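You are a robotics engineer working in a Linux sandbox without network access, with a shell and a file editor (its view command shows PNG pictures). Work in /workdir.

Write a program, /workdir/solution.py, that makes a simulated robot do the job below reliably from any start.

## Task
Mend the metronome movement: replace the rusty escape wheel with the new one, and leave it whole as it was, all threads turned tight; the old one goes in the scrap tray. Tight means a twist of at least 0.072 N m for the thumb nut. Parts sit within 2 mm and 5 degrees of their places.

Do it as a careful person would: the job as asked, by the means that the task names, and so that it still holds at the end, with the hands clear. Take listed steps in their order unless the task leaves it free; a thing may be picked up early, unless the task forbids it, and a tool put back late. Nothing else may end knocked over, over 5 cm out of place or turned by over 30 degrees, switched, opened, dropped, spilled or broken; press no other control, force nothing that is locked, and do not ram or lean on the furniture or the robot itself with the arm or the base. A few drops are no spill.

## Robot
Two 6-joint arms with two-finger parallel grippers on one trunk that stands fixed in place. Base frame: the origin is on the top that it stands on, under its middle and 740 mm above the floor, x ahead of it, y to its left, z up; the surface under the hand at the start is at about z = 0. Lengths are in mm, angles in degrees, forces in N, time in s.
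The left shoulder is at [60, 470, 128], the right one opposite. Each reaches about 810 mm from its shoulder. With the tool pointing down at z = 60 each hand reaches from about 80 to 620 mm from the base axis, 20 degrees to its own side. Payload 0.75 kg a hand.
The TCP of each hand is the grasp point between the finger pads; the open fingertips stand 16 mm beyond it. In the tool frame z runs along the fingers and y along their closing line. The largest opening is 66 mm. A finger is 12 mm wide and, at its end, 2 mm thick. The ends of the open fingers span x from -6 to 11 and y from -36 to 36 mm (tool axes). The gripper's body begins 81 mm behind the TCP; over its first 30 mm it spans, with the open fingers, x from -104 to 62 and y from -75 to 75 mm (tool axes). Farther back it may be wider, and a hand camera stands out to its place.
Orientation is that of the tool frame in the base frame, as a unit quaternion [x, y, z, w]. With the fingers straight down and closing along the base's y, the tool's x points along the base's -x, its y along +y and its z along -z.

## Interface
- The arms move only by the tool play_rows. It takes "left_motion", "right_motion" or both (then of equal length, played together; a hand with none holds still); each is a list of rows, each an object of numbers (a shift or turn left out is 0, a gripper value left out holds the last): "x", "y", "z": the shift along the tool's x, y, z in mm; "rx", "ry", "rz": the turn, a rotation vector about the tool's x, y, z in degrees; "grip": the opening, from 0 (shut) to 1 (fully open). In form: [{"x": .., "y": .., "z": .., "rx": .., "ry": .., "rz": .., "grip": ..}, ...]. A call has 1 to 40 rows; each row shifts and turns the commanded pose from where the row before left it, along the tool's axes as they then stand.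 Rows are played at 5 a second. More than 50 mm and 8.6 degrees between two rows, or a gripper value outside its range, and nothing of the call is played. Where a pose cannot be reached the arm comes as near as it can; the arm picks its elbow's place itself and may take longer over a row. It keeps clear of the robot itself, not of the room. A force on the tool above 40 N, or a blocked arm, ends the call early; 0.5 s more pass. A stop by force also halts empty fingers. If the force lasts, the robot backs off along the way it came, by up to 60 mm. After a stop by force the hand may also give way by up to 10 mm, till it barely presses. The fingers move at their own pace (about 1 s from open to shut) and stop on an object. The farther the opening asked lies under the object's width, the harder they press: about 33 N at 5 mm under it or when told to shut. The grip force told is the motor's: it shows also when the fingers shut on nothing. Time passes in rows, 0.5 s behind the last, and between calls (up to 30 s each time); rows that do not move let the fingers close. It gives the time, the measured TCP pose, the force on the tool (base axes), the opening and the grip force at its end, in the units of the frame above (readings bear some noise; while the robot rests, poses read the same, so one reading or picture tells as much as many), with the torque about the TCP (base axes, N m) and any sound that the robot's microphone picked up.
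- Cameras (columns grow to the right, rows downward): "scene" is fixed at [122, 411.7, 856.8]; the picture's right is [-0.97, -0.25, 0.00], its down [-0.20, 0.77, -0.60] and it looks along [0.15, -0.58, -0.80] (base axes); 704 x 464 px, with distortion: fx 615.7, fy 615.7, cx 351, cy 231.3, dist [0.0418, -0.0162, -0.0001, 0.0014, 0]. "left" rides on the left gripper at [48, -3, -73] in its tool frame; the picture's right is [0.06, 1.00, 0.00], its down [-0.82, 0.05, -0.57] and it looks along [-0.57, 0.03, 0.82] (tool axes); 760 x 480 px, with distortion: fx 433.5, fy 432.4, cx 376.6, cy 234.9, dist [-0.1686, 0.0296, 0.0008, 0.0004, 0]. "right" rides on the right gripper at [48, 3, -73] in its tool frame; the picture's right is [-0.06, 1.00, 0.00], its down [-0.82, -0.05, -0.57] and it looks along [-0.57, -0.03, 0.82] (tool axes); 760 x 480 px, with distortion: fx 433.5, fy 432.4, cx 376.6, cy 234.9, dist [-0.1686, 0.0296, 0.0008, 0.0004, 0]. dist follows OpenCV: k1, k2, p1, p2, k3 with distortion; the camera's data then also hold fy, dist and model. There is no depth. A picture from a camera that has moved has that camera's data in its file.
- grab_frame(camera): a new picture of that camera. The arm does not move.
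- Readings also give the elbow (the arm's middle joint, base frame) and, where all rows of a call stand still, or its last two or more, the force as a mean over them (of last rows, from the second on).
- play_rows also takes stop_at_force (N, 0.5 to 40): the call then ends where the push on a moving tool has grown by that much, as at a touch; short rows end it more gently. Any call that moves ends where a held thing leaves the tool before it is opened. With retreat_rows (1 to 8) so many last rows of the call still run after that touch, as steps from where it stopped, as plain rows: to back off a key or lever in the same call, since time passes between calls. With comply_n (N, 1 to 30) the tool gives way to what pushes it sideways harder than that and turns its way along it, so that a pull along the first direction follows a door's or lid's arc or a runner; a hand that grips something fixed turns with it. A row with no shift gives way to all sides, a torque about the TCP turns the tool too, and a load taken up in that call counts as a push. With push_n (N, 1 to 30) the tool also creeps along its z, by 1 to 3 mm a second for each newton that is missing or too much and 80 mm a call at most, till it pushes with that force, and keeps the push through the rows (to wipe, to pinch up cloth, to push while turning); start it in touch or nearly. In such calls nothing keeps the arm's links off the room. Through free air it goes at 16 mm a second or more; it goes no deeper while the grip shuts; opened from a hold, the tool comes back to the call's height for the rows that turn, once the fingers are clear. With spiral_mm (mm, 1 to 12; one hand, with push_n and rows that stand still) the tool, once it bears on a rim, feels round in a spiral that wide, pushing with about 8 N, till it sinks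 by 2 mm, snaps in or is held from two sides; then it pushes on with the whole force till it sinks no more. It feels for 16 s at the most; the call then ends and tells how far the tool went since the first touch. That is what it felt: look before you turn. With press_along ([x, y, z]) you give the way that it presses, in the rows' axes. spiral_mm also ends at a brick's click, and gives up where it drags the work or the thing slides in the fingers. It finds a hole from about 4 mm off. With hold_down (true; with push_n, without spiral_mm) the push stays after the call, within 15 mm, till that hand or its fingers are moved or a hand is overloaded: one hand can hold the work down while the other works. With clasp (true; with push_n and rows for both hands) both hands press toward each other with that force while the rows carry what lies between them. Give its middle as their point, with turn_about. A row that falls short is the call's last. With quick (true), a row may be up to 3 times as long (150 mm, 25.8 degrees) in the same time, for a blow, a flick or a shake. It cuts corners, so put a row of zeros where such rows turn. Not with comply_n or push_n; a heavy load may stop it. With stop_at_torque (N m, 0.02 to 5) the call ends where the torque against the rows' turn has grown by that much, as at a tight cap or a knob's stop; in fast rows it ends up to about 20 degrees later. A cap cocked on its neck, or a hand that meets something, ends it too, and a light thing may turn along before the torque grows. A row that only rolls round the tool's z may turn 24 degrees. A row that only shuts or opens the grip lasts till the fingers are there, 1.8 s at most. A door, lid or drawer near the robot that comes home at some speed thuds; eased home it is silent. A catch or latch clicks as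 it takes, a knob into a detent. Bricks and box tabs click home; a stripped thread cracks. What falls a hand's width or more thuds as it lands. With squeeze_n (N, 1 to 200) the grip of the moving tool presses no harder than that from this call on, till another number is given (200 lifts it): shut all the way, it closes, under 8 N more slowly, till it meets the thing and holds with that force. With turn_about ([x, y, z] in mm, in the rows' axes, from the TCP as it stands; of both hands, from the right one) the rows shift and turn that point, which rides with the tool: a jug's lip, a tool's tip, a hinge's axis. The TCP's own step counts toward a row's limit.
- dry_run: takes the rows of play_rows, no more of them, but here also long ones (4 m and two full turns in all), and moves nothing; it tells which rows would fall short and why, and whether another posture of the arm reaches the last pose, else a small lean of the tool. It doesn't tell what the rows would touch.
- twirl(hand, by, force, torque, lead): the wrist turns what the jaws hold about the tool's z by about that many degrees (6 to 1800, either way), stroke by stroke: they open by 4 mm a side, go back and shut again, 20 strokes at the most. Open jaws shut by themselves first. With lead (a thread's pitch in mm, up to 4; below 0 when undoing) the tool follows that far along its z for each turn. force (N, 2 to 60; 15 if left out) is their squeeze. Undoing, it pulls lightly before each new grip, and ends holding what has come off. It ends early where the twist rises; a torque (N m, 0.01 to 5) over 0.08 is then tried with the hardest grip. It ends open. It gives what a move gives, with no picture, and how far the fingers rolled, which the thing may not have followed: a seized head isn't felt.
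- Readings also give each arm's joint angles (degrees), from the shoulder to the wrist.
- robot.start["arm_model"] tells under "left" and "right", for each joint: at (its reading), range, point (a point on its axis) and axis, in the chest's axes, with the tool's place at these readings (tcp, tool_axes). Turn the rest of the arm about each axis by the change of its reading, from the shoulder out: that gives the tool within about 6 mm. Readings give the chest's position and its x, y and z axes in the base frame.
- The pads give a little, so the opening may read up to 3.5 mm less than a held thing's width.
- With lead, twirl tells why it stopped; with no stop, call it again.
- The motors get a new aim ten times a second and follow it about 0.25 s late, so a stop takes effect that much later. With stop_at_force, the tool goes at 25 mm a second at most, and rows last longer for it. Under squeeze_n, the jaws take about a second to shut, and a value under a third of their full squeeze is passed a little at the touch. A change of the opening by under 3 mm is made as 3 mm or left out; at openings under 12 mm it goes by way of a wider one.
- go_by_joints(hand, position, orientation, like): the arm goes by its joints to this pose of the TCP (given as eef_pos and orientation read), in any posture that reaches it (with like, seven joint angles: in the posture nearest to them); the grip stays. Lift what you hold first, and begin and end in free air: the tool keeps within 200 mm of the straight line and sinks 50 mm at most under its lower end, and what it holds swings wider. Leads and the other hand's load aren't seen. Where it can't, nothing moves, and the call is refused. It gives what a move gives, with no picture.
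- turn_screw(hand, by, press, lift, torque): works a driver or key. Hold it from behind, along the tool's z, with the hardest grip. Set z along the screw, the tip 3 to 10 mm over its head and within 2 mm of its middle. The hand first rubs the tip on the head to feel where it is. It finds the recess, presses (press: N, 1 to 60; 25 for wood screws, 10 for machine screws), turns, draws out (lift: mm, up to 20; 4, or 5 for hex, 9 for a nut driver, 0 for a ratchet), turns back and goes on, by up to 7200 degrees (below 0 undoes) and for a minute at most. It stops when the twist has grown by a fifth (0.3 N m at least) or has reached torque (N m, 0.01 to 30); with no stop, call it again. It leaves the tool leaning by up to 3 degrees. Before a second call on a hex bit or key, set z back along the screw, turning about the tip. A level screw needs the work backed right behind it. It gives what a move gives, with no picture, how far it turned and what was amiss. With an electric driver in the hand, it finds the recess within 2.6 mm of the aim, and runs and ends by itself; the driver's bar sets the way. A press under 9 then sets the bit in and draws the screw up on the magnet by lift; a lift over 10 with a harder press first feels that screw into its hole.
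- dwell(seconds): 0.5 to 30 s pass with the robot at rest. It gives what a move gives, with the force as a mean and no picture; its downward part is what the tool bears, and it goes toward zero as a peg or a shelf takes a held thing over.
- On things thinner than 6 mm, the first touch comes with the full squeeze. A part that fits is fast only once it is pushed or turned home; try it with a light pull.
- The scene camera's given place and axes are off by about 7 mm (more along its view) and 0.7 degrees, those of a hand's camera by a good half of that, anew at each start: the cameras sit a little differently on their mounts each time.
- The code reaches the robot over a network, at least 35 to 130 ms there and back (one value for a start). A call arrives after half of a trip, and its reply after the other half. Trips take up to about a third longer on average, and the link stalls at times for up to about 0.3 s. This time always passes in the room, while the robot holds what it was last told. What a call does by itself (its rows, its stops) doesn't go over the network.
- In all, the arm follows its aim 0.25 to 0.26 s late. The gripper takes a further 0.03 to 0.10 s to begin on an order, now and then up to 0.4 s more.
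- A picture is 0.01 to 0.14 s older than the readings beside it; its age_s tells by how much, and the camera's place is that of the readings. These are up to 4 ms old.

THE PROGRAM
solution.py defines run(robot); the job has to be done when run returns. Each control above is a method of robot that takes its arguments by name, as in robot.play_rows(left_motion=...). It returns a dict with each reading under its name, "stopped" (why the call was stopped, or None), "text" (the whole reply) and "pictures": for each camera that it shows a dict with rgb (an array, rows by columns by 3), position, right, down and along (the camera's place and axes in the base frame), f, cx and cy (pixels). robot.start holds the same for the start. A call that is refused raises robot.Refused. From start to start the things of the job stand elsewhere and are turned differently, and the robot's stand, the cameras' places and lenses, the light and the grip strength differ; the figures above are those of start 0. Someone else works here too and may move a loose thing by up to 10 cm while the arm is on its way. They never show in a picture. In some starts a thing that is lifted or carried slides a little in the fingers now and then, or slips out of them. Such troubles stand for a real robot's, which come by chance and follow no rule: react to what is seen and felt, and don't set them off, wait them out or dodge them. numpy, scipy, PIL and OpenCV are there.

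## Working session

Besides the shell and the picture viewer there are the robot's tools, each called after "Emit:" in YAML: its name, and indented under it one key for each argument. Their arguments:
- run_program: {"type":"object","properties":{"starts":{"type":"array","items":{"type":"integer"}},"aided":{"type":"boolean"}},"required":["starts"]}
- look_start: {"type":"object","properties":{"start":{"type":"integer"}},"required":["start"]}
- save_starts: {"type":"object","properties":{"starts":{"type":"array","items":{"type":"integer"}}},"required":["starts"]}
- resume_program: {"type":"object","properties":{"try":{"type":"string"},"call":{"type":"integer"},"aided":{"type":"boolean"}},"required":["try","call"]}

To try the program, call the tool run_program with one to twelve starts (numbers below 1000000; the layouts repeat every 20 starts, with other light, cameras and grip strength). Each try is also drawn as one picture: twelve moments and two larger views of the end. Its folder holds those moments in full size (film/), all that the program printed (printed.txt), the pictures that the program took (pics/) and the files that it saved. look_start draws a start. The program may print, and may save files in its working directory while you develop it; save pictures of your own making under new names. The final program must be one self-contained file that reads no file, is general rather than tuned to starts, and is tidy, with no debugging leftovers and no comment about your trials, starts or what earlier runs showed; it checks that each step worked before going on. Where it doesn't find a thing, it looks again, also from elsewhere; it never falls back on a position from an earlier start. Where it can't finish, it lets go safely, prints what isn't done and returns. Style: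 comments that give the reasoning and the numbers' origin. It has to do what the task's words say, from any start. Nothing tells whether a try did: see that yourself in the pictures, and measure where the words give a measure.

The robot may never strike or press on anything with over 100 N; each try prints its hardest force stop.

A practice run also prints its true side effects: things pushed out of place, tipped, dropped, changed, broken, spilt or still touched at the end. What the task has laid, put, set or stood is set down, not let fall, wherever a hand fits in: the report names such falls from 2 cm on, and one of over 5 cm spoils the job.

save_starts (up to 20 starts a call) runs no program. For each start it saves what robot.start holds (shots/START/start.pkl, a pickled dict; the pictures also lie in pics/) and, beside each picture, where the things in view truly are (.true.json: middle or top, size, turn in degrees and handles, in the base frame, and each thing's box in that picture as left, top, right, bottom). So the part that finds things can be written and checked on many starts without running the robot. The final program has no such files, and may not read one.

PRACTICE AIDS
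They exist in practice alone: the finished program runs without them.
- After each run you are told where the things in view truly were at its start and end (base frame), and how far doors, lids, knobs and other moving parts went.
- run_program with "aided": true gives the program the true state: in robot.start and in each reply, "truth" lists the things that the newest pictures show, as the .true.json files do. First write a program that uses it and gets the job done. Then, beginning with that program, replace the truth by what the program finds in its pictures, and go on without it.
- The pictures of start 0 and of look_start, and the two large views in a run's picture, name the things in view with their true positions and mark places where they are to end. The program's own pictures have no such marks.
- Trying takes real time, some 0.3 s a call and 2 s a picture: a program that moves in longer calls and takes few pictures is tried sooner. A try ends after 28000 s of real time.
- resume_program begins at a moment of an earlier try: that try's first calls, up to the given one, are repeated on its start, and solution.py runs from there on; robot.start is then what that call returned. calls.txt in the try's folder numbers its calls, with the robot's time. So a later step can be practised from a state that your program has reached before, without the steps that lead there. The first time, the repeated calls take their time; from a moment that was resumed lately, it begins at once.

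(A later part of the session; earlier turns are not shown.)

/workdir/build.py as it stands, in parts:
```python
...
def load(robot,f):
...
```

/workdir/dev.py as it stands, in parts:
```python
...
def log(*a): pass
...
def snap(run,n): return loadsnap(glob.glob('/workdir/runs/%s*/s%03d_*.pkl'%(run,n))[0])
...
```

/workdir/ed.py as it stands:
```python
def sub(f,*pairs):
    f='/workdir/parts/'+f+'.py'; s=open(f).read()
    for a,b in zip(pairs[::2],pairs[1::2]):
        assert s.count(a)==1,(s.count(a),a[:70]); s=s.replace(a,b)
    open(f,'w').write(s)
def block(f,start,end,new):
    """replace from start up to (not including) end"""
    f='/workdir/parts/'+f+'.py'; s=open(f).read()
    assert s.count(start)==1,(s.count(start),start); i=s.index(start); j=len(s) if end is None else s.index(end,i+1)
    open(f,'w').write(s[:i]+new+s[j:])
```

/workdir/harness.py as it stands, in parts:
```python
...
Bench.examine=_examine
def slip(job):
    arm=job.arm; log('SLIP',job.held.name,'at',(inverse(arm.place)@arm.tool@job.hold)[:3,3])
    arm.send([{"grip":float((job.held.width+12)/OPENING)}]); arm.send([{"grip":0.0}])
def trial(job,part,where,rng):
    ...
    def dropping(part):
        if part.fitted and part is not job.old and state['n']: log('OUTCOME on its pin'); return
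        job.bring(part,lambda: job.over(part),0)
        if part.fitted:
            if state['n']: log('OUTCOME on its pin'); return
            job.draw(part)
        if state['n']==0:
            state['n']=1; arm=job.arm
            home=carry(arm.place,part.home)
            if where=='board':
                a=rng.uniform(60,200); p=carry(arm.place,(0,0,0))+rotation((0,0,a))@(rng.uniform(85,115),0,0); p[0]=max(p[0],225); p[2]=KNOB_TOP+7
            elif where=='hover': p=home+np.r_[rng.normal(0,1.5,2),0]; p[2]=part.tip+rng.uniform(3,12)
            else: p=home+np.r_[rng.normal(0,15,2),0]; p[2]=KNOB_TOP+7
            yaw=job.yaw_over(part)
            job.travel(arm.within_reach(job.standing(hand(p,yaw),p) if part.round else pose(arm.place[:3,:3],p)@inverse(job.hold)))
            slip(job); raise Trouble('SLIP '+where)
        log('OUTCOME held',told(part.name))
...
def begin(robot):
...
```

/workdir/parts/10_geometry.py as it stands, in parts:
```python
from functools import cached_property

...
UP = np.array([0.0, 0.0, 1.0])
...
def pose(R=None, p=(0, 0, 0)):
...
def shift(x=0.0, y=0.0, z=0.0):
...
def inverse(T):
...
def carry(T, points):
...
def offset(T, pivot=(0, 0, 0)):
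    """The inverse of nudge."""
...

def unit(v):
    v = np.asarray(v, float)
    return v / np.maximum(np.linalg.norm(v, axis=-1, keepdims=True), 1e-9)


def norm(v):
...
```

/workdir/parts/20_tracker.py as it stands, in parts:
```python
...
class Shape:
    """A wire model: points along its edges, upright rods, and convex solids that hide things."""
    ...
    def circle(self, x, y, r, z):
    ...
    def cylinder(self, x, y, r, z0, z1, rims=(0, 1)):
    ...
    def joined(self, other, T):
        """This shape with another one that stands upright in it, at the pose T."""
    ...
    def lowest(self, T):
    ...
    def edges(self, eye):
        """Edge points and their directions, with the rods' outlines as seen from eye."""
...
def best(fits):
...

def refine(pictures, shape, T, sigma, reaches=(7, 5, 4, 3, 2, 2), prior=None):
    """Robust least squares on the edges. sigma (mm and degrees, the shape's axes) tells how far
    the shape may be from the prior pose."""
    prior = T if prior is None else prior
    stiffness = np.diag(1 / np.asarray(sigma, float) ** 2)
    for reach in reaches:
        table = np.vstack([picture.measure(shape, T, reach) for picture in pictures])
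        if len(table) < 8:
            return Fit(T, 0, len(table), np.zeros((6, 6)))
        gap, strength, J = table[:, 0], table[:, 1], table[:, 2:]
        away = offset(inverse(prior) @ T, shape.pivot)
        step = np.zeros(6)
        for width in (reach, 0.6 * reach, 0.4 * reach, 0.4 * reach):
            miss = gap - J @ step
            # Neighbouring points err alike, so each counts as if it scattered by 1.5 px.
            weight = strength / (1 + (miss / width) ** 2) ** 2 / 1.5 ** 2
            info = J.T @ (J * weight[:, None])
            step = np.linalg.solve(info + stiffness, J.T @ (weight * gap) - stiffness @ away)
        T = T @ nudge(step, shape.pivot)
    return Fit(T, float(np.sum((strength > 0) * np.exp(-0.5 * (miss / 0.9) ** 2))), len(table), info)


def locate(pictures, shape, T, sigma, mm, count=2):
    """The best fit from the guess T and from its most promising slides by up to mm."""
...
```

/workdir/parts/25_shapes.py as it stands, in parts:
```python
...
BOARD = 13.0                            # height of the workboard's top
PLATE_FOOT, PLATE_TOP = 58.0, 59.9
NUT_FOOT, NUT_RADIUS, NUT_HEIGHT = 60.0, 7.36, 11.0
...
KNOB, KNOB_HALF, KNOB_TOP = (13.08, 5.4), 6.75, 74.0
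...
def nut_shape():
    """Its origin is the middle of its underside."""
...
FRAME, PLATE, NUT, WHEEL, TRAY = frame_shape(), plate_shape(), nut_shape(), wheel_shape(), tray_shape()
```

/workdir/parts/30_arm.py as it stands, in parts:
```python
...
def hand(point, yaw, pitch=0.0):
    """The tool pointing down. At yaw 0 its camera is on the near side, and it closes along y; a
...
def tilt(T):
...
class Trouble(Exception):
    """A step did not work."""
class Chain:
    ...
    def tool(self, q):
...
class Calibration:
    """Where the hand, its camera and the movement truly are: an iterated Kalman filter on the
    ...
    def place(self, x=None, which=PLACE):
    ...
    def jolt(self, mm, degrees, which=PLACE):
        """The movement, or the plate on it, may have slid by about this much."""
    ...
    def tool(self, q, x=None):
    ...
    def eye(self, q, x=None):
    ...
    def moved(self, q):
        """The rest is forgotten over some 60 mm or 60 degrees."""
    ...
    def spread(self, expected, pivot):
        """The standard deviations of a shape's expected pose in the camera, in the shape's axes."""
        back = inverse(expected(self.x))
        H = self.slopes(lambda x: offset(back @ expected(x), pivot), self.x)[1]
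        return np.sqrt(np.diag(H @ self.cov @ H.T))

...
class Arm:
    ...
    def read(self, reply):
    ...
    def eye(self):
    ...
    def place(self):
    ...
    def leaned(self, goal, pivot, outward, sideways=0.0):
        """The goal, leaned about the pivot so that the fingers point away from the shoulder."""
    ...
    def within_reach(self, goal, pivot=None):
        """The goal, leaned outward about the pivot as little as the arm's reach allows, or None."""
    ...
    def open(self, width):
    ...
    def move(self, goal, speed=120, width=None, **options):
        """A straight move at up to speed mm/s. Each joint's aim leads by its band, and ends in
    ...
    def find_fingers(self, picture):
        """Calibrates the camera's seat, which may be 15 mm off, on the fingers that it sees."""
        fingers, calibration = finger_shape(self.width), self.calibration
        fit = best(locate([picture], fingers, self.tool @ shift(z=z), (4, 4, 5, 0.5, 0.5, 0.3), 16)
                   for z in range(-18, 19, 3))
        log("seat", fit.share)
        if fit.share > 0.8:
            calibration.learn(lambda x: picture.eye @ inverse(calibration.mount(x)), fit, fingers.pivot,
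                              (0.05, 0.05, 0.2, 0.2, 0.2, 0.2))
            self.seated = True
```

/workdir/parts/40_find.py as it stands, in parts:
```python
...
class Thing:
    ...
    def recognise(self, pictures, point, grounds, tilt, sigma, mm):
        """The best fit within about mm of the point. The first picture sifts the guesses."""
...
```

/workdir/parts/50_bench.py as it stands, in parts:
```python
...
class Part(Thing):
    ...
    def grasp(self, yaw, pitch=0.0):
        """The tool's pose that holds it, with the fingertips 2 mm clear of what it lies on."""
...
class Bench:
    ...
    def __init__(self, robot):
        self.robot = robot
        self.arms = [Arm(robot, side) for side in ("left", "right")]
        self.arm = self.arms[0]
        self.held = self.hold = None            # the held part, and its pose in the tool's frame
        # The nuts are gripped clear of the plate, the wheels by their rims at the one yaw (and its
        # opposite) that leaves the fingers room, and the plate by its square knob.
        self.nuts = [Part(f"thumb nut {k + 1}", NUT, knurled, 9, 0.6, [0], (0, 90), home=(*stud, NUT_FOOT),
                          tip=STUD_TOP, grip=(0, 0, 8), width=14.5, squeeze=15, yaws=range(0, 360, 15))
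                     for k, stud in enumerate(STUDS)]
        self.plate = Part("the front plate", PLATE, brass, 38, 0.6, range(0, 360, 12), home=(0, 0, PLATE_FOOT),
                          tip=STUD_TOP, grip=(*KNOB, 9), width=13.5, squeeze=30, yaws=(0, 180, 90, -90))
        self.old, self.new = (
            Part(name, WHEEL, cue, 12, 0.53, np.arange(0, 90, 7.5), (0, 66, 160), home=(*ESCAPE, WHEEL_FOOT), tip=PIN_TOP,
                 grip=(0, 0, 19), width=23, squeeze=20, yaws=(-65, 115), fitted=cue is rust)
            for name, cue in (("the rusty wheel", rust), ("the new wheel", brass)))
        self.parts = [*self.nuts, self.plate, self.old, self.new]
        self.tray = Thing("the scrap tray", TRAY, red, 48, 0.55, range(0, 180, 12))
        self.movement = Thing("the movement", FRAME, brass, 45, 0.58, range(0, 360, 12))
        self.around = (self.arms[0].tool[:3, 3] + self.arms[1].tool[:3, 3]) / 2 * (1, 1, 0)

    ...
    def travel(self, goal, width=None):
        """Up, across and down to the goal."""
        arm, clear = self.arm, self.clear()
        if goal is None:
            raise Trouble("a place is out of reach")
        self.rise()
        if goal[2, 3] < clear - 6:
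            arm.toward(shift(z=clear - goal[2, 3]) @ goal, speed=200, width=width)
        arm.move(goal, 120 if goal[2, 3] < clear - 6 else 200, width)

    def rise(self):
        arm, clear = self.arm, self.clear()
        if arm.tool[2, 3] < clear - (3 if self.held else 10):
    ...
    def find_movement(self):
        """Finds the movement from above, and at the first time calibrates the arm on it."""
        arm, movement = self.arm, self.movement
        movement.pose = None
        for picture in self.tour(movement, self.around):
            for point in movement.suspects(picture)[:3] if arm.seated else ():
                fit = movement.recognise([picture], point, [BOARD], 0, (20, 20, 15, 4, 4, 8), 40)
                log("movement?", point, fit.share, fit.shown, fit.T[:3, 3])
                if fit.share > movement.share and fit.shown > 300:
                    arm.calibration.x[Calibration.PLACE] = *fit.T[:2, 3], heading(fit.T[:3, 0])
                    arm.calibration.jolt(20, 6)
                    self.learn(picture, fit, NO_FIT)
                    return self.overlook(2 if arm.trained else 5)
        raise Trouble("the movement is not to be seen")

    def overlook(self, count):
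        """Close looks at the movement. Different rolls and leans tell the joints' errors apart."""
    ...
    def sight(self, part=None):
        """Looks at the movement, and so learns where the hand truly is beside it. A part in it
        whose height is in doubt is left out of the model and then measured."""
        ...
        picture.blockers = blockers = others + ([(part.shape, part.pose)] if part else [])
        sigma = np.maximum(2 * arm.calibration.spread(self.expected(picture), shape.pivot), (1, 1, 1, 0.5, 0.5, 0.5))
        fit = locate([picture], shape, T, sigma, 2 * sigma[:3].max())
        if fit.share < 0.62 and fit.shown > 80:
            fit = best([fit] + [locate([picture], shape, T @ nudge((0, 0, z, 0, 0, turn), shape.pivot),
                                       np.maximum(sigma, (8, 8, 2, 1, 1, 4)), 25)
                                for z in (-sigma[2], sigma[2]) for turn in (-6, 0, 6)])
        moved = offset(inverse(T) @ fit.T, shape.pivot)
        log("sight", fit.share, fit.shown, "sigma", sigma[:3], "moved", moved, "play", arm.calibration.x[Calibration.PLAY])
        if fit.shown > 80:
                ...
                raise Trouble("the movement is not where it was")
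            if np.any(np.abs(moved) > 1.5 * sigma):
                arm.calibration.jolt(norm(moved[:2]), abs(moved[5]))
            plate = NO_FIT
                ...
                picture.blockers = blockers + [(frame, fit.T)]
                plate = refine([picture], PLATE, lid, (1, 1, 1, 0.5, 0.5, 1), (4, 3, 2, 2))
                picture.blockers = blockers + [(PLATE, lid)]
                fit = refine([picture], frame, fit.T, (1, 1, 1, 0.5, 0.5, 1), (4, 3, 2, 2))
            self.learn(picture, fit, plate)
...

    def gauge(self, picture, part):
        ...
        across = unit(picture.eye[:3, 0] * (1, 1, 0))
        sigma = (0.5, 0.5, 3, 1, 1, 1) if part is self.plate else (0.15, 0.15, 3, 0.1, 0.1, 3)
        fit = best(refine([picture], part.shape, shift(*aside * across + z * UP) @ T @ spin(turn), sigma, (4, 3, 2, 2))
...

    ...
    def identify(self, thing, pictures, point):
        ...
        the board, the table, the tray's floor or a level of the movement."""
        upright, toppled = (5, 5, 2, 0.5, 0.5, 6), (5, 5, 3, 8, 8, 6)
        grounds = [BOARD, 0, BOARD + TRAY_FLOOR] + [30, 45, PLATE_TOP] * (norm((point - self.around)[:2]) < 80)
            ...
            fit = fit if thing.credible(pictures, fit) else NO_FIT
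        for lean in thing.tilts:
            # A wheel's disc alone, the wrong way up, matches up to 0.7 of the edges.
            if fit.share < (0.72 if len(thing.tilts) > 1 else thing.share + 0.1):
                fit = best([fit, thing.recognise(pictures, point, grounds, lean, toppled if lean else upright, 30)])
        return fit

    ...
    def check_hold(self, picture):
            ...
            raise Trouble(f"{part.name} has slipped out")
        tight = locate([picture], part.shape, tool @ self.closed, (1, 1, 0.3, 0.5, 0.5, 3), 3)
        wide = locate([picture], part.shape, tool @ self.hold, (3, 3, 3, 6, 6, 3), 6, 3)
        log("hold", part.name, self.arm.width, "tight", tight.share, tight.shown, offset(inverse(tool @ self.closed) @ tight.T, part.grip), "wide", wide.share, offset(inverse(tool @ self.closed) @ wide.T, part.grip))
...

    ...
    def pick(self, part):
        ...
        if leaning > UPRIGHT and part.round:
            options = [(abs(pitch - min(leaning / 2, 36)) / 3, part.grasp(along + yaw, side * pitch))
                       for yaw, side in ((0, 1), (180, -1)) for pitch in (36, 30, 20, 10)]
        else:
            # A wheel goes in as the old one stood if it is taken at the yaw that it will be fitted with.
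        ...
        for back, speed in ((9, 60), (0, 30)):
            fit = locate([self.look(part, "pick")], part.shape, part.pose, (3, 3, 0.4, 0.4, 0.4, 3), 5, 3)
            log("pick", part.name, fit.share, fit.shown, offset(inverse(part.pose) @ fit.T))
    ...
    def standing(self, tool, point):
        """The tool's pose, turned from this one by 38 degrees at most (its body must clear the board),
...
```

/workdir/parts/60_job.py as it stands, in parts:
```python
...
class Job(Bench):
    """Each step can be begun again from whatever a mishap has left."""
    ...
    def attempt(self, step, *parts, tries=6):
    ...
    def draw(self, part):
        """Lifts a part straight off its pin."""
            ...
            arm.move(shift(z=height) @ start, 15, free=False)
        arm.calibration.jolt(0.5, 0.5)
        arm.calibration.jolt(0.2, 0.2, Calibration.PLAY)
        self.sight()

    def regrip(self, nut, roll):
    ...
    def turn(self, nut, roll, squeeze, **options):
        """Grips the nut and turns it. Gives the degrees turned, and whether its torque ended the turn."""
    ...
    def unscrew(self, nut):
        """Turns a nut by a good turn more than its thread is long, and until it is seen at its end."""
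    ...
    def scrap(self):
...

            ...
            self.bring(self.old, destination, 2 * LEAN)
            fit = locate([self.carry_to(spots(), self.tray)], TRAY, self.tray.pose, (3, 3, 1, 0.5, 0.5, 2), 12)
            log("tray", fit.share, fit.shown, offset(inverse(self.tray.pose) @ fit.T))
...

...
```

View /workdir/v.png

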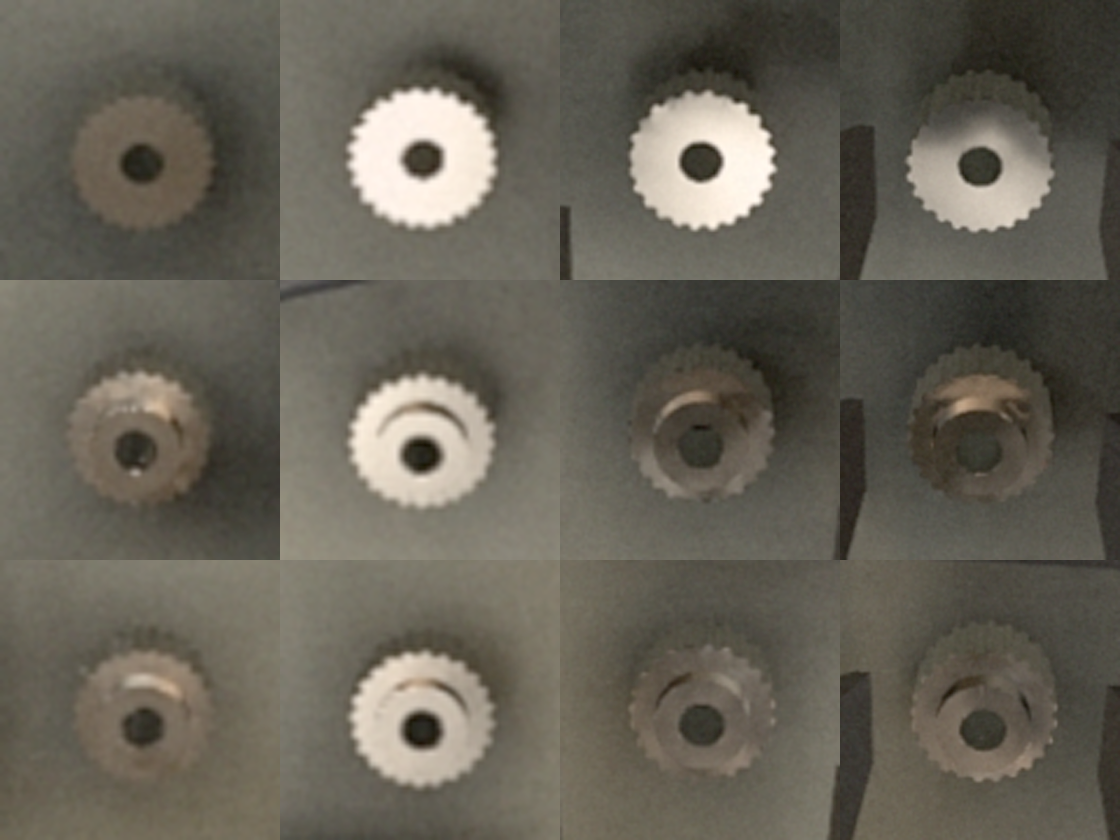

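```bash
cd /workdir && python - <<'E'
from ed import *
block('25_shapes','def nut_shape():','def finger_shape','''def nut_shape():
    """A knurled head on a collar. Its origin is the middle of its underside."""
    shape = Shape((0, 0, NUT_HEIGHT)).cylinder(0, 0, 4.6, 0, 3, (0,)).cylinder(0, 0, NUT_RADIUS, 3, NUT_HEIGHT)
    return shape.circle(0, 0, 2.06, 0).circle(0, 0, 2.06, NUT_HEIGHT)


''')
E
cat > v.py <<'E'
from dev import *
import re
class R: pass
r=R(); r.start=pickle.load(open('shots/4/start.pkl','rb')); j=Job(r)
ims=[]
for run in ('030_start8','030_start2','029_start29','028_start30'):
  ns=[]
  for l in open(f'runs/{run}/log.txt'):
    m=re.match(r'snap (\d+) (examine)',l)
    if m: ns.append(int(m[1]))
    if l.startswith('examined'):
      if 'thumb' in l:
        pt,p0=[np.array(v.split(),float) for v in re.findall(r'\[(.*?)\]',l)[:2]]
        ps=[snap(run,n) for n in ns]; t=j.nuts[0]; o=[]; t0=time.time()
        for p in ps: p.blockers+=[(FRAME.joined(PLATE,shift(z=PLATE_FOOT)),p.place)] if run[:3]=='030' else []
        for lean in (0,90,180):
            f=t.recognise(ps,pt,[BOARD,0,17]+[30,45,PLATE_TOP]*(p0[2]>20),lean,(5,5,3,8,8,6) if lean else (5,5,2,.5,.5,6),30)
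            o.append(f'{f.share:.2f}/{f.shown} s{f.score:.0f} t{tilt(f.T):.0f} low{NUT.lowest(f.T):.0f} d{norm((carry(f.T,(0,0,6))-p0)[:2]):.0f}')
        print(run[-7:],ns[0],round(p0[2]),' | '.join(o),round(time.time()-t0))
      ns=[]
E
python v.py; python - <<'E'
import glob,re,numpy as np
out={}
for f in glob.glob('/workdir/runs/02[789]*/log.txt')+glob.glob('/workdir/runs/030*/log.txt'):
    L=open(f).read().split('\n')
    for i,l in enumerate(L):
        if re.match(r'snap \d+ held',l) and any(x.startswith('sight') for x in L[i-14:i]) and not any(x.startswith('pick') for x in L[i-14:i]):
            z=lambda s: float(re.findall(r'\[(.*?)\]',s)[0].split()[2])
            k=i+2
            while L[k].startswith('play'): k+=1
            if k>i+2: out.setdefault(L[i+1].split()[1:3][1],[]).append(round(z(L[k-1])-z(L[i-1]),1))
print({k:sorted(v) for k,v in out.items()})
E
```

```text
{'nut': [1.3, 4.9, 4.9, 5.4, 5.5, 5.7, 5.8, 6.0, 6.0, 6.2, 6.4, 6.5, 6.7, 6.8, 7.0, 7.1, 7.2, 7.2, 7.3, 7.5, 7.7, 7.8, 7.9, 7.9, 8.3, 8.3, 8.5, 8.5, 13.7], 'front': [9.1, 10.4, 11.0, 11.0, 11.4, 11.4, 11.7, 12.6], 'rusty': [29.6, 30.1, 30.3, 31.1, 31.1, 31.4, 31.5]}Traceback (most recent call last):
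  File "/workdir/v.py", line 17, in <module>
    f=t.recognise(ps,pt,[BOARD,0,17]+[30,45,PLATE_TOP]*(p0[2]>20),lean,(5,5,3,8,8,6) if lean else (5,5,2,.5,.5,6),30)
                                     ~~~~~~~~~~~~~~~~~^^~~~~~~~~~
TypeError: can't multiply sequence by non-int of type 'numpy.bool'
```

```bash
cd /workdir && sed -i 's/\*(p0\[2\]>20)/*int(p0[2]>20)/' v.py && python v.py
```

```text
_start8 30 13 0.84/166 s90 t0 low13 d0 | 0.46/175 s28 t86 low9 d3 | 0.58/222 s62 t177 low16 d0 3
_start8 35 12 0.84/166 s90 t0 low12 d0 | 0.48/185 s33 t85 low8 d3 | 0.58/204 s57 t175 low14 d0 3
_start8 40 12 0.68/165 s62 t0 low12 d0 | 0.49/174 s32 t77 low14 d4 | 0.42/222 s26 t162 low-3 d4 3
_start8 45 10 0.74/166 s73 t0 low10 d0 | 0.56/170 s44 t79 low2 d4 | 0.76/222 s103 t178 low13 d0 2
_start8 50 57 0.70/114 s46 t0 low57 d0 | 0.54/186 s45 t91 low57 d1 | 0.67/182 s67 t176 low59 d0 3
_start8 56 10 0.75/166 s74 t0 low10 d0 | 0.50/170 s35 t78 low10 d1 | 0.76/223 s103 t179 low12 d0 2
_start8 61 60 0.74/165 s73 t0 low60 d0 | 0.51/176 s37 t90 low65 d2 | 0.50/222 s45 t173 low62 d0 3
_start2 30 13 0.82/166 s86 t0 low13 d0 | 0.45/188 s28 t75 low13 d1 | 0.57/222 s60 t177 low16 d0 3
_start2 35 13 0.75/165 s75 t0 low13 d0 | 0.45/181 s28 t89 low1 d5 | 0.47/205 s35 t161 low4 d5 3
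_start2 40 13 0.73/166 s72 t0 low13 d0 | 0.44/174 s24 t84 low9 d3 | 0.50/222 s44 t179 low16 d0 2
_start2 45 60 0.80/165 s82 t0 low60 d0 | 0.53/181 s42 t69 low59 d1 | 0.54/222 s53 t177 low63 d0 2
_start2 50 64 0.80/165 s83 t0 low64 d0 | 0.67/86 s32 t88 low42 d37 | 0.53/222 s51 t179 low67 d0 2
_start2 56 28 0.78/167 s80 t0 low60 d43 | 0.55/189 s47 t87 low26 d43 | 0.53/222 s50 t170 low62 d43 5
_start2 61 28 0.79/166 s82 t0 low64 d6 | 0.65/164 s57 t105 low23 d41 | 0.54/222 s53 t179 low67 d6 4
_start2 66 26 0.80/166 s83 t0 low64 d10 | 0.57/165 s45 t74 low14 d4 | 0.54/221 s52 t180 low67 d10 4
_start2 71 28 0.84/166 s89 t0 low60 d25 | 0.66/170 s61 t107 low23 d24 | 0.58/222 s63 t179 low63 d25 4
_start2 75 26 0.81/165 s84 t0 low64 d41 | 0.58/188 s52 t93 low46 d6 | 0.54/221 s53 t178 low63 d7 5
start29 149 13 0.83/166 s88 t0 low13 d0 | 0.55/175 s43 t107 low13 d47 | 0.56/223 s59 t179 low15 d0 2
start29 163 13 0.75/166 s74 t0 low13 d0 | 0.51/180 s37 t99 low16 d37 | 0.52/223 s49 t177 low16 d0 2
start29 177 12 0.82/166 s86 t0 low12 d0 | 0.47/182 s31 t92 low17 d4 | 0.56/222 s58 t178 low15 d0 2
start30 115 13 0.68/166 s64 t0 low13 d0 | 0.42/168 s21 t77 low13 d3 | 0.51/205 s42 t173 low16 d0 2
start30 129 13 0.63/166 s55 t0 low13 d0 | 0.44/185 s26 t87 low3 d5 | 0.43/206 s28 t171 low13 d1 2
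start30 143 15 0.69/166 s64 t0 low14 d0 | 0.46/177 s29 t78 low11 d5 | 0.49/206 s40 t167 low16 d1 2
```

```bash
cd /workdir && python - <<'E'
from ed import *
sub('20_tracker','''    """Robust least squares on the edges. sigma (mm and degrees, the shape's axes) tells how far
    the shape may be from the prior pose."""
    prior = T if prior is None else prior
    stiffness = np.diag(1 / np.asarray(sigma, float) ** 2)
''','''    """Robust least squares on the edges. sigma tells how far the shape may be from the guess T: in
    mm sideways and in height, and in degrees of tilt and of turn."""
    prior = T
    scaled = np.kron(np.eye(2), T[:3, :3]) / np.repeat(sigma, (2, 1, 2, 1))[:, None]
    stiffness = scaled.T @ scaled
''',', reaches=(7, 5, 4, 3, 2, 2), prior=None):',', reaches=(7, 5, 4, 3, 2, 2)):')
sub('30_arm','(4, 4, 5, 0.5, 0.5, 0.3)','(4, 5, 0.5, 0.3)',
'''        """The standard deviations of a shape's expected pose in the camera, in the shape's axes."""''',
'''        """The standard deviations of an upright shape's expected pose in the camera, as refine takes them."""''',
'        return np.sqrt(np.diag(H @ self.cov @ H.T))','        return by_kind(np.sqrt(np.diag(H @ self.cov @ H.T)))')
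sub('10_geometry','def unit(v):','''def by_kind(step):
    """The size of a step sideways and in height, and of its tilt and its turn."""
    return np.maximum.reduceat(np.abs(step), (0, 2, 3, 5))


def unit(v):''')
sub('50_bench','(20, 20, 15, 4, 4, 8)','(20, 15, 4, 8)',
'shape.pivot), (1, 1, 1, 0.5, 0.5, 0.5))','shape.pivot), (1, 1, 0.5, 0.5))','2 * sigma[:3].max()','2 * sigma[:2].max()',
'(8, 8, 2, 1, 1, 4)','(8, 2, 1, 4)','(-sigma[2], sigma[2])','(-sigma[1], sigma[1])',
'moved = offset(inverse(T) @ fit.T, shape.pivot)','moved = by_kind(offset(inverse(T) @ fit.T, shape.pivot))',
'"sigma", sigma[:3]','"sigma", sigma',
'''            if np.any(np.abs(moved) > 1.5 * sigma):
                arm.calibration.jolt(norm(moved[:2]), abs(moved[5]))''','''            if np.any(moved > 1.5 * sigma):
                arm.calibration.jolt(moved[0], moved[3])''',
'PLATE, lid, (1, 1, 1, 0.5, 0.5, 1)','PLATE, lid, (1, 1, 0.5, 1)','fit.T, (1, 1, 1, 0.5, 0.5, 1)','fit.T, (1, 1, 0.5, 1)',
'(0.5, 0.5, 3, 1, 1, 1) if part is self.plate else (0.15, 0.15, 3, 0.1, 0.1, 3)','(0.5, 3, 1, 1) if part is self.plate else (0.15, 3, 0.1, 3)',
'(5, 5, 2, 0.5, 0.5, 6), (5, 5, 3, 8, 8, 6)','(5, 2, 0.5, 6), (5, 3, 8, 8)',
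'(1, 1, 0.3, 0.5, 0.5, 3)','(1, 0.3, 0.5, 3)','(3, 3, 3, 6, 6, 3)','(3, 3, 6, 3)','(3, 3, 0.4, 0.4, 0.4, 3)','(3, 0.4, 0.4, 3)',
'NUT, knurled, 9, 0.6, [0], (0, 90),','NUT, knurled, 9, 0.56, [0], (0, 90, 180),',
'''        for lean in thing.tilts:
            # A wheel's disc alone, the wrong way up, matches up to 0.7 of the edges.
            if fit.share < (0.72 if len(thing.tilts) > 1 else thing.share + 0.1):
''','''        for lean in thing.tilts:
            # A nut or a wheel fits fairly well the wrong way up too, so all its ways are compared.
            if len(thing.tilts) > 1 or fit.share < thing.share + 0.1:
''',
'''            options = [(abs(pitch - min(leaning / 2, 36)) / 3, part.grasp(along + yaw, side * pitch))
                       for yaw, side in ((0, 1), (180, -1)) for pitch in (36, 30, 20, 10)]
''','''            options = [(abs(pitch - min(leaning / 2, 36)) / 3, part.grasp(way + yaw, side * pitch))
                       for way in ([along] if leaning < 172 else range(0, 360, 30))
                       for yaw, side in ((0, 1), (180, -1)) for pitch in (36, 30, 20, 10)]
''')
sub('60_job','(3, 3, 1, 0.5, 0.5, 2)','(3, 1, 0.5, 2)',
'''        self.rise()
        if self.movement.pose is None:
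            self.find_movement()
''','''        self.rise()
        if self.movement.pose is not None and not self.held:
            with suppress(Trouble):
                self.overlook(1)
        if self.movement.pose is None:
            self.find_movement()
''',
'''        arm.calibration.jolt(0.5, 0.5)
        arm.calibration.jolt(0.2, 0.2, Calibration.PLAY)
        self.sight()
''','''        if arm.tool[2, 3] - start[2, 3] < rise / 3:         # friction alone costs up to 6 mm of the rise
            arm.move(start, 15, free=False)
            self.held, part.fitted = None, True
            raise Trouble(f"{part.name} is held fast")
        arm.calibration.jolt(0.5, 0.5)
        arm.calibration.jolt(0.2, 0.2, Calibration.PLAY)
        self.sight()
''')
sub('10_geometry','from functools import cached_property','from contextlib import suppress\nfrom functools import cached_property')
E
grep -nE "\([0-9. ]+, [0-9. ]+, [0-9. ]+, [0-9. ]+, [0-9. ]+, [0-9. ]+\)" parts/*.py | cut -c1-140
cat > v.py <<'E'
# nut gauges / picks / holds with the new model, against the logged ones
from dev import *
import re
class R: pass
r=R(); r.start=pickle.load(open('shots/4/start.pkl','rb')); j=Job(r)
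for run in ('029_start29','028_start30','029_start31','028_start20'):
  out=[]
  for l in open(f'runs/{run}/log.txt'):
    m=re.match(r'snap (\d+)',l)
    if m: n=int(m[1])
    m=re.match(r'gauge thumb nut (\d) (\S+) \d+ \[(.*?)\]',l)
    if m:
        z=float(m[3].split()[2]); p=snap(run,n); nut=j.nuts[int(m[1])-1]
        T=p.place@shift(*nut.home+z*UP); across=unit(p.eye[:3,0]*(1,1,0))
        f=best(refine([p],NUT,shift(*a*across+dz*UP)@T,(0.15,3,.1,3),(4,3,2,2)) for dz in (-2,0,2) for a in (-.7,0,.7))
        out.append((float(m[2]),f.share,(inverse(T)@f.T)[2,3]))
  o=np.array(out); print(run,len(o),'old',o[:,0].min(),o[:,0].mean().round(2),'new',o[:,1].min().round(2),o[:,1].mean().round(2),'dz',np.percentile(o[:,2],(0,10,50,90,100)))
E
python v.py
```

```text
parts/20_tracker.py:243:def refine(pictures, shape, T, sigma, reaches=(7, 5, 4, 3, 2, 2)):
parts/30_arm.py:79:        return (axes @ torque) * (0, 0, 0, 0.5, 0.33, 0)                                  # degrees per N m
parts/30_arm.py:401:            lead = 0.8 * friction.band * np.clip(step / (0.06, 0.12, 0.15, 0.1, 0.1, 0.1), -1, 1) + 0.6 * step
parts/30_arm.py:458:                              (0.05, 0.05, 0.2, 0.2, 0.2, 0.2))
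parts/50_bench.py:203:        floor = (0.08, 0.08, 0.2, 0.12, 0.12, 0.06)
029_start29 66 old 0.645 0.73 new 0.58 0.72 dz [-0.94 -0.42 -0.    0.37  1.61]
028_start30 63 old 0.547 0.68 new 0.18 0.65 dz [-3.4  -0.99 -0.06  0.59  1.48]
029_start31 51 old 0.611 0.7 new 0.6 0.69 dz [-1.29 -0.34 -0.03  0.45  1.28]
028_start20 59 old 0.626 0.71 new 0.28 0.69 dz [-1.52 -0.39 -0.06  0.32  1.56]
```

```bash
cd /workdir && cat > v.py <<'E'
from dev import *
import re
class R: pass
r=R(); r.start=pickle.load(open('shots/4/start.pkl','rb')); j=Job(r)
OLD=Shape((0, 0, NUT_HEIGHT)).cylinder(0, 0, NUT_RADIUS, 0, NUT_HEIGHT, (1,)).circle(0, 0, 2.06, NUT_HEIGHT)
for run in ('029_start29','028_start30','029_start31','028_start20'):
  out=[]
  for l in open(f'runs/{run}/log.txt'):
    m=re.match(r'snap (\d+)',l)
    if m: n=int(m[1])
    m=re.match(r'gauge thumb nut (\d) (\S+) \d+ \[(.*?)\]',l)
    if m:
        z=float(m[3].split()[2]); p=snap(run,n); nut=j.nuts[int(m[1])-1]
        P=locate([p],FRAME.joined(PLATE,shift(z=PLATE_FOOT)),p.place,(2,2,.5,.5),4).T
        T=P@shift(*nut.home+z*UP); across=unit(p.eye[:3,0]*(1,1,0)); o=[]
        for S in (OLD,NUT):
            f=best(refine([p],S,shift(*a*across+dz*UP)@T,(0.15,3,.1,3),(4,3,2,2)) for dz in (-2,0,2) for a in (-.7,0,.7)); o+=[f.share,(inverse(T)@f.T)[2,3]]
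        out.append(o)
  o=np.array(out); print(run,len(o),'old',o[:,0].min().round(2),o[:,0].mean().round(2),'new',o[:,2].min().round(2),o[:,2].mean().round(2),'dz new-old',np.percentile(o[:,3]-o[:,1],(0,10,50,90,100)))
E
python v.py
```

```text
029_start29 66 old 0.61 0.72 new 0.63 0.71 dz new-old [-0.17 -0.09  0.    0.11  0.33]
028_start30 63 old 0.14 0.65 new 0.17 0.64 dz new-old [-0.94 -0.11  0.03  0.17  0.37]
029_start31 51 old 0.57 0.69 new 0.54 0.67 dz new-old [-0.14 -0.03  0.05  0.16  0.32]
028_start20 59 old 0.27 0.7 new 0.22 0.69 dz new-old [-0.14 -0.07  0.01  0.06  0.15]
```

```bash
cd /workdir && python - <<'E'
s=open('harness.py').read()
s=s.replace("""            job.draw(part)
""","""            if part in job.nuts: job.unscrew(part)
            job.draw(part)
""")
s=s.replace("if where=='board':","if where in('board','tilted','lost'):")
s=s.replace("""            job.travel(arm.within_reach(job.standing(hand(p,yaw),p) if part.round else pose(arm.place[:3,:3],p)@inverse(job.hold)))
""","""            goal=job.standing(hand(p,yaw),p) if part.round else pose(arm.place[:3,:3],p)@inverse(job.hold)
            if where in('tilted','lost'): goal=shift(z=8)@arm.leaned(goal,p,rng.uniform(20,35) if part.round else 12,rng.uniform(-15,15))
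            job.travel(arm.within_reach(goal))
""")
s=s.replace("slip(job); raise","slip(job)\n            if where=='lost': job.hold=inverse(arm.tool)@shift(70,60)@arm.tool@job.hold\n            raise")
s=s.replace("            else: p=home+","            elif where=='edge': p=carry(arm.place,(rng.choice([-1,1])*rng.uniform(26,46),rng.uniform(-20,20),0)); p[2]=KNOB_TOP+7\n            else: p=home+")
open('harness.py','w').write(s)
E
cat > h1.py <<'E'
def run(robot):
    job,rng=begin(robot)
    x=[t['centre'][0] for t in robot.start['truth'] if t['name']=='new wheel'][0]
    try:
        job.attempt(job.prepare)
        if round(x) in (215,203):
            nut=job.nuts[int(rng.integers(3))]
            job.attempt(job.set_aside,nut)
            for where in ('tilted','edge','lost','tilted','edge','tilted','hover'): trial(job,nut,where,rng)
            job.attempt(job.refit,nut)
        else:
            for part in (*job.nuts[::-1],job.plate): job.attempt(job.set_aside,part)
            job.attempt(job.scrap)
            for where in ('board','hover','tilted','over','hover'):
                if not job.new.fitted or where!='hover': trial(job,job.new,where,rng)
            job.attempt(job.refit,job.new)
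            for where in ('board','hover','over','hover'): trial(job,job.plate,where,rng)
            job.attempt(job.refit,job.plate)
    except Trouble as t: print('gave up',t)
E
python build.py harness.py h1.py; cat > dr <<'E'
#!/bin/bash
# drop-test summary: ./dr RUNDIR [from] [count]
sed -n '/^STEP dropping/,$p' runs/$1/log.txt | grep -E "^(SLIP|TROUBLE|examined|TRUTH|OUTCOME|blocked|rest|pick|spot)" | sed -E 's/thumb nut/n/; s/the new wheel/new/; s/the front plate/pl/; s/np.float64//g; s/ +/ /g; s/([0-9]\.[0-9])[0-9]*( |\]|$)/\1@\2/g' | sed -E 's/@//g; s/\.0([],)])/\1/g; s/\(\[(279|321|281), -?[0-9]+, 66\], 0, -9[01]\),? ?//g; s/^pick (n .|new|pl) ([0-9.]+) [0-9]+ .*/pick \2/; s/\[ /[/g' | tr '\n' ';' | sed -E 's/;(SLIP [a-z])/\n\1/g; s/TROUBLE SLIP //g; s/examined /ex /g; s/TRUTH //g' | tail -n +${2:-1} | head -${3:-40} | cut -c1-${4:-900}; echo
E
chmod +x dr
```

```text
(no output)
```

Emit:
run_program:
  starts: [2,8,5,13]
  aided: true

```text
start 2: the program ran to its end; ended at 959 s after 453 calls; force stops 2, the hardest at 40 N; side effects: none; picture: runs/031_start2/film.png
truly, at the start (base frame, mm): spring barrel middle [300.0, 90.0, 45.0], turned -90.0 degrees; new wheel middle [215.0, -92.0, 25.0], turned 103.0 degrees; front plate middle [300.0, 70.0, 66.0], turned -90.0 degrees; thumb nut middle [279.0, 108.0, 66.0], turned -90.0 degrees; thumb nut middle [321.0, 108.0, 66.0], turned -90.0 degrees; thumb nut middle [281.0, 31.0, 66.0], turned -90.0 degrees; rusty escape wheel middle [304.0, 51.0, 45.0], turned -90.0 degrees; scrap tray top [385.0, -43.0, 17.0], turned -179.0 degrees; metronome case middle [388.0, -192.0, 58.0], turned 0.0 degrees; movement frame middle [300.0, 70.0, 41.0], turned -90.0 degrees; metronome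 workboard middle [335.0, 70.0, 13.0], turned -90.0 degrees; scrap tray middle [385.0, -43.0, 23.0], turned -179.0 degrees; metronome leaflet middle [616.0, 73.0, 133.0], turned -89.0 degrees
truly, at the end (base frame, mm): new wheel middle [215.0, -92.0, 25.0], turned 103.0 degrees; front plate middle [301.0, 70.0, 66.0], turned -90.0 degrees; thumb nut middle [225.0, 95.0, 20.0], turned 50.0 degrees; thumb nut middle [282.0, 31.0, 66.0], turned -90.0 degrees; scrap tray top [385.0, -43.0, 17.0], turned -179.0 degrees; movement frame middle [301.0, 70.0, 41.0], turned -90.0 degrees; metronome workboard middle [335.0, 70.0, 13.0], turned -90.0 degrees; scrap tray middle [385.0, -43.0, 23.0], turned -179.0 degrees; metronome case middle [388.0, -192.0, 58.0], turned 0.0 degrees; teal t-shirt middle [308.0, -581.0, 32.0], its own corners (two of the hem, then the upper outer ends) [[229.0, -585.0, 1.0], [301.0, -577.0, 1.0], [358.0, -679.0, 1.0], [253.0, -504.0, 1.0]], the middle of its top edge [392.0, -603.0, 5.0], 20% lying open; metronome leaflet middle [616.0, 73.0, 133.0], turned -89.0 degrees
Trying again: SLIP tilted.
Trying again: SLIP edge.
Trying again: SLIP lost.
Trying again: thumb nut 3 is not where it was.
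Trying again: something is in the hand's way.
Trying again: stopped in row 9 (left hand): the force on the tool passed its limit at 40 N (the readings are from after the stop); the commanded pose is now the measured one.
Trying again: something is in the hand's way.
gave up stopped in row 8 (left hand): the force on the tool passed its limit at 40 N (the readings are from after the stop); the commanded pose is now the measured one

start 8: the program ran to its end; ended at 666 s after 318 calls; force stops 0; side effects: none; picture: runs/031_start8/film.png
truly, at the start (base frame, mm): spring barrel middle [300.0, 40.0, 45.0], turned -90.0 degrees; centre wheel middle [294.0, 17.0, 45.0], turned -90.0 degrees; new wheel middle [203.0, -86.0, 25.0], turned -29.0 degrees; front plate middle [300.0, 20.0, 66.0], turned -90.0 degrees; thumb nut middle [279.0, 58.0, 66.0], turned -90.0 degrees; thumb nut middle [321.0, 58.0, 66.0], turned -90.0 degrees; thumb nut middle [281.0, -19.0, 66.0], turned -90.0 degrees; rusty escape wheel middle [304.0, 1.0, 45.0], turned -90.0 degrees; scrap tray top [380.0, -115.0, 17.0], turned -90.0 degrees; metronome case middle [387.0, -242.0, 58.0], turned 0.0 degrees; scrap tray middle [380.0, -115.0, 23.0], turned -90.0 degrees; movement frame middle [300.0, 20.0, 41.0], turned -90.0 degrees; metronome workboard middle [335.0, 20.0, 13.0], turned -90.0 degrees; metronome leaflet middle [622.0, 27.0, 133.0], turned -90.0 degrees
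truly, at the end (base frame, mm): spring barrel middle [300.0, 40.0, 45.0], turned -90.0 degrees; centre wheel middle [294.0, 16.0, 45.0], turned -90.0 degrees; new wheel middle [203.0, -86.0, 25.0], turned -29.0 degrees; front plate middle [300.0, 19.0, 66.0], turned -90.0 degrees; thumb nut middle [279.0, 58.0, 66.0], turned -90.0 degrees; thumb nut middle [321.0, 58.0, 66.0], turned -90.0 degrees; thumb nut middle [419.0, 30.0, 20.0], turned -134.0 degrees; scrap tray top [380.0, -115.0, 17.0], turned -90.0 degrees; metronome case middle [388.0, -242.0, 58.0], turned 0.0 degrees; movement frame middle [300.0, 20.0, 41.0], turned -90.0 degrees; metronome workboard middle [335.0, 20.0, 13.0], turned -90.0 degrees; scrap tray middle [380.0, -115.0, 23.0], turned -90.0 degrees; teal t-shirt middle [308.0, -631.0, 32.0], its own corners (two of the hem, then the upper outer ends) [[229.0, -635.0, 1.0], [301.0, -627.0, 1.0], [357.0, -729.0, 1.0], [253.0, -554.0, 1.0]], the middle of its top edge [392.0, -653.0, 5.0], 20% lying open
Trying again: SLIP tilted.
Trying again: SLIP edge.
Trying again: the hand cannot get at thumb nut 1.
Trying again: the hand cannot get at thumb nut 1.
Trying again: the hand cannot get at thumb nut 1.
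Trying again: the hand cannot get at thumb nut 1.
gave up the hand cannot get at thumb nut 1

start 5: the program ran to its end; ended at 2801 s after 1363 calls; force stops 0; side effects: none; picture: runs/031_start5/film.png
truly, at the start (base frame, mm): spring barrel middle [300.0, 90.0, 45.0], turned -90.0 degrees; centre wheel middle [294.0, 67.0, 45.0], turned -90.0 degrees; new wheel middle [187.0, -89.0, 25.0], turned -33.0 degrees; front plate middle [300.0, 70.0, 66.0], turned -90.0 degrees; thumb nut middle [279.0, 108.0, 66.0], turned -90.0 degrees; thumb nut middle [321.0, 108.0, 66.0], turned -90.0 degrees; thumb nut middle [281.0, 31.0, 66.0], turned -90.0 degrees; rusty escape wheel middle [304.0, 51.0, 45.0], turned -90.0 degrees; scrap tray top [380.0, -65.0, 17.0], turned -90.0 degrees; metronome case middle [388.0, -192.0, 58.0], turned 0.0 degrees; scrap tray middle [380.0, -65.0, 23.0], turned -90.0 degrees; movement frame middle [300.0, 70.0, 41.0], turned -90.0 degrees; metronome workboard middle [335.0, 70.0, 13.0], turned -90.0 degrees; metronome leaflet middle [608.0, 103.0, 133.0], turned -92.0 degrees
truly, at the end (base frame, mm): spring barrel middle [300.0, 90.0, 45.0], turned -90.0 degrees; centre wheel middle [294.0, 67.0, 45.0], turned -91.0 degrees; new wheel middle [303.0, 51.0, 45.0], turned 82.0 degrees; front plate middle [305.0, 177.0, 30.0], turned -89.0 degrees; thumb nut middle [282.0, 167.0, 19.0], turned -58.0 degrees; thumb nut middle [212.0, 68.0, 19.0], turned -50.0 degrees; thumb nut middle [226.0, 139.0, 19.0], turned -56.0 degrees; rusty escape wheel middle [368.0, -44.0, 29.0], turned -86.0 degrees; scrap tray top [380.0, -65.0, 17.0], turned -90.0 degrees; metronome case middle [388.0, -192.0, 58.0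], turned 0.0 degrees; scrap tray middle [380.0, -65.0, 23.0], turned -90.0 degrees; metronome workboard middle [335.0, 70.0, 13.0], turned -90.0 degrees; movement frame middle [300.0, 70.0, 41.0], turned -90.0 degrees; metronome leaflet middle [608.0, 103.0, 133.0], turned -92.0 degrees
Trying again: SLIP board.
Trying again: SLIP hover.
Trying again: SLIP tilted.
Trying again: SLIP over.
Trying again: SLIP hover.
Trying again: SLIP board.
Trying again: the front plate is not to be found.
Trying again: the front plate is not to be found.
Trying again: the front plate is not to be found.
Trying again: the front plate is not to be found.
gave up the front plate is not to be found

start 13: the program ran to its end; ended at 2722 s after 1365 calls; force stops 0; side effects: none; picture: runs/031_start13/film.png
truly, at the start (base frame, mm): spring barrel middle [300.0, 90.0, 45.0], turned -90.0 degrees; centre wheel middle [294.0, 67.0, 45.0], turned -90.0 degrees; new wheel middle [249.0, -49.0, 25.0], turned 103.0 degrees; front plate middle [300.0, 70.0, 66.0], turned -90.0 degrees; thumb nut middle [279.0, 108.0, 66.0], turned -90.0 degrees; thumb nut middle [321.0, 108.0, 66.0], turned -90.0 degrees; thumb nut middle [281.0, 31.0, 66.0], turned -90.0 degrees; rusty escape wheel middle [304.0, 51.0, 45.0], turned -90.0 degrees; scrap tray top [367.0, -69.0, 17.0], turned -174.0 degrees; movement frame middle [300.0, 70.0, 41.0], turned -90.0 degrees; metronome case middle [388.0, -192.0, 58.0], turned 0.0 degrees; metronome workboard middle [335.0, 70.0, 13.0], turned -90.0 degrees; scrap tray middle [367.0, -69.0, 23.0], turned -174.0 degrees; metronome leaflet middle [612.0, 156.0, 133.0], turned -88.0 degrees
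truly, at the end (base frame, mm): spring barrel middle [300.0, 89.0, 45.0], turned -90.0 degrees; centre wheel middle [294.0, 66.0, 45.0], turned -90.0 degrees; new wheel middle [304.0, 50.0, 45.0], turned -92.0 degrees; front plate middle [251.0, 147.0, 34.0], turned -97.0 degrees; thumb nut middle [282.0, 169.0, 19.0], turned -54.0 degrees; thumb nut middle [222.0, 102.0, 19.0], turned -104.0 degrees; thumb nut middle [224.0, 57.0, 19.0], turned -55.0 degrees; rusty escape wheel middle [343.0, -59.0, 29.0], turned -88.0 degrees; scrap tray top [367.0, -69.0, 17.0], turned -174.0 degrees; metronome workboard middle [335.0, 70.0, 13.0], turned -90.0 degrees; movement frame middle [300.0, 69.0, 41.0], turned -90.0 degrees; scrap tray middle [367.0, -69.0, 23.0], turned -174.0 degrees; metronome leaflet middle [612.0, 156.0, 133.0], turned -88.0 degrees; metronome case middle [388.0, -192.0, 58.0], turned 0.0 degrees
Trying again: SLIP board.
Trying again: SLIP hover.
Trying again: SLIP tilted.
Trying again: SLIP over.
Trying again: SLIP hover.
Trying again: SLIP board.
Trying again: the front plate is not to be found.
Trying again: the front plate is not to be found.
Trying again: the front plate is not to be found.
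Trying again: the front plate is not to be found.
gave up the front plate is not to be found
```

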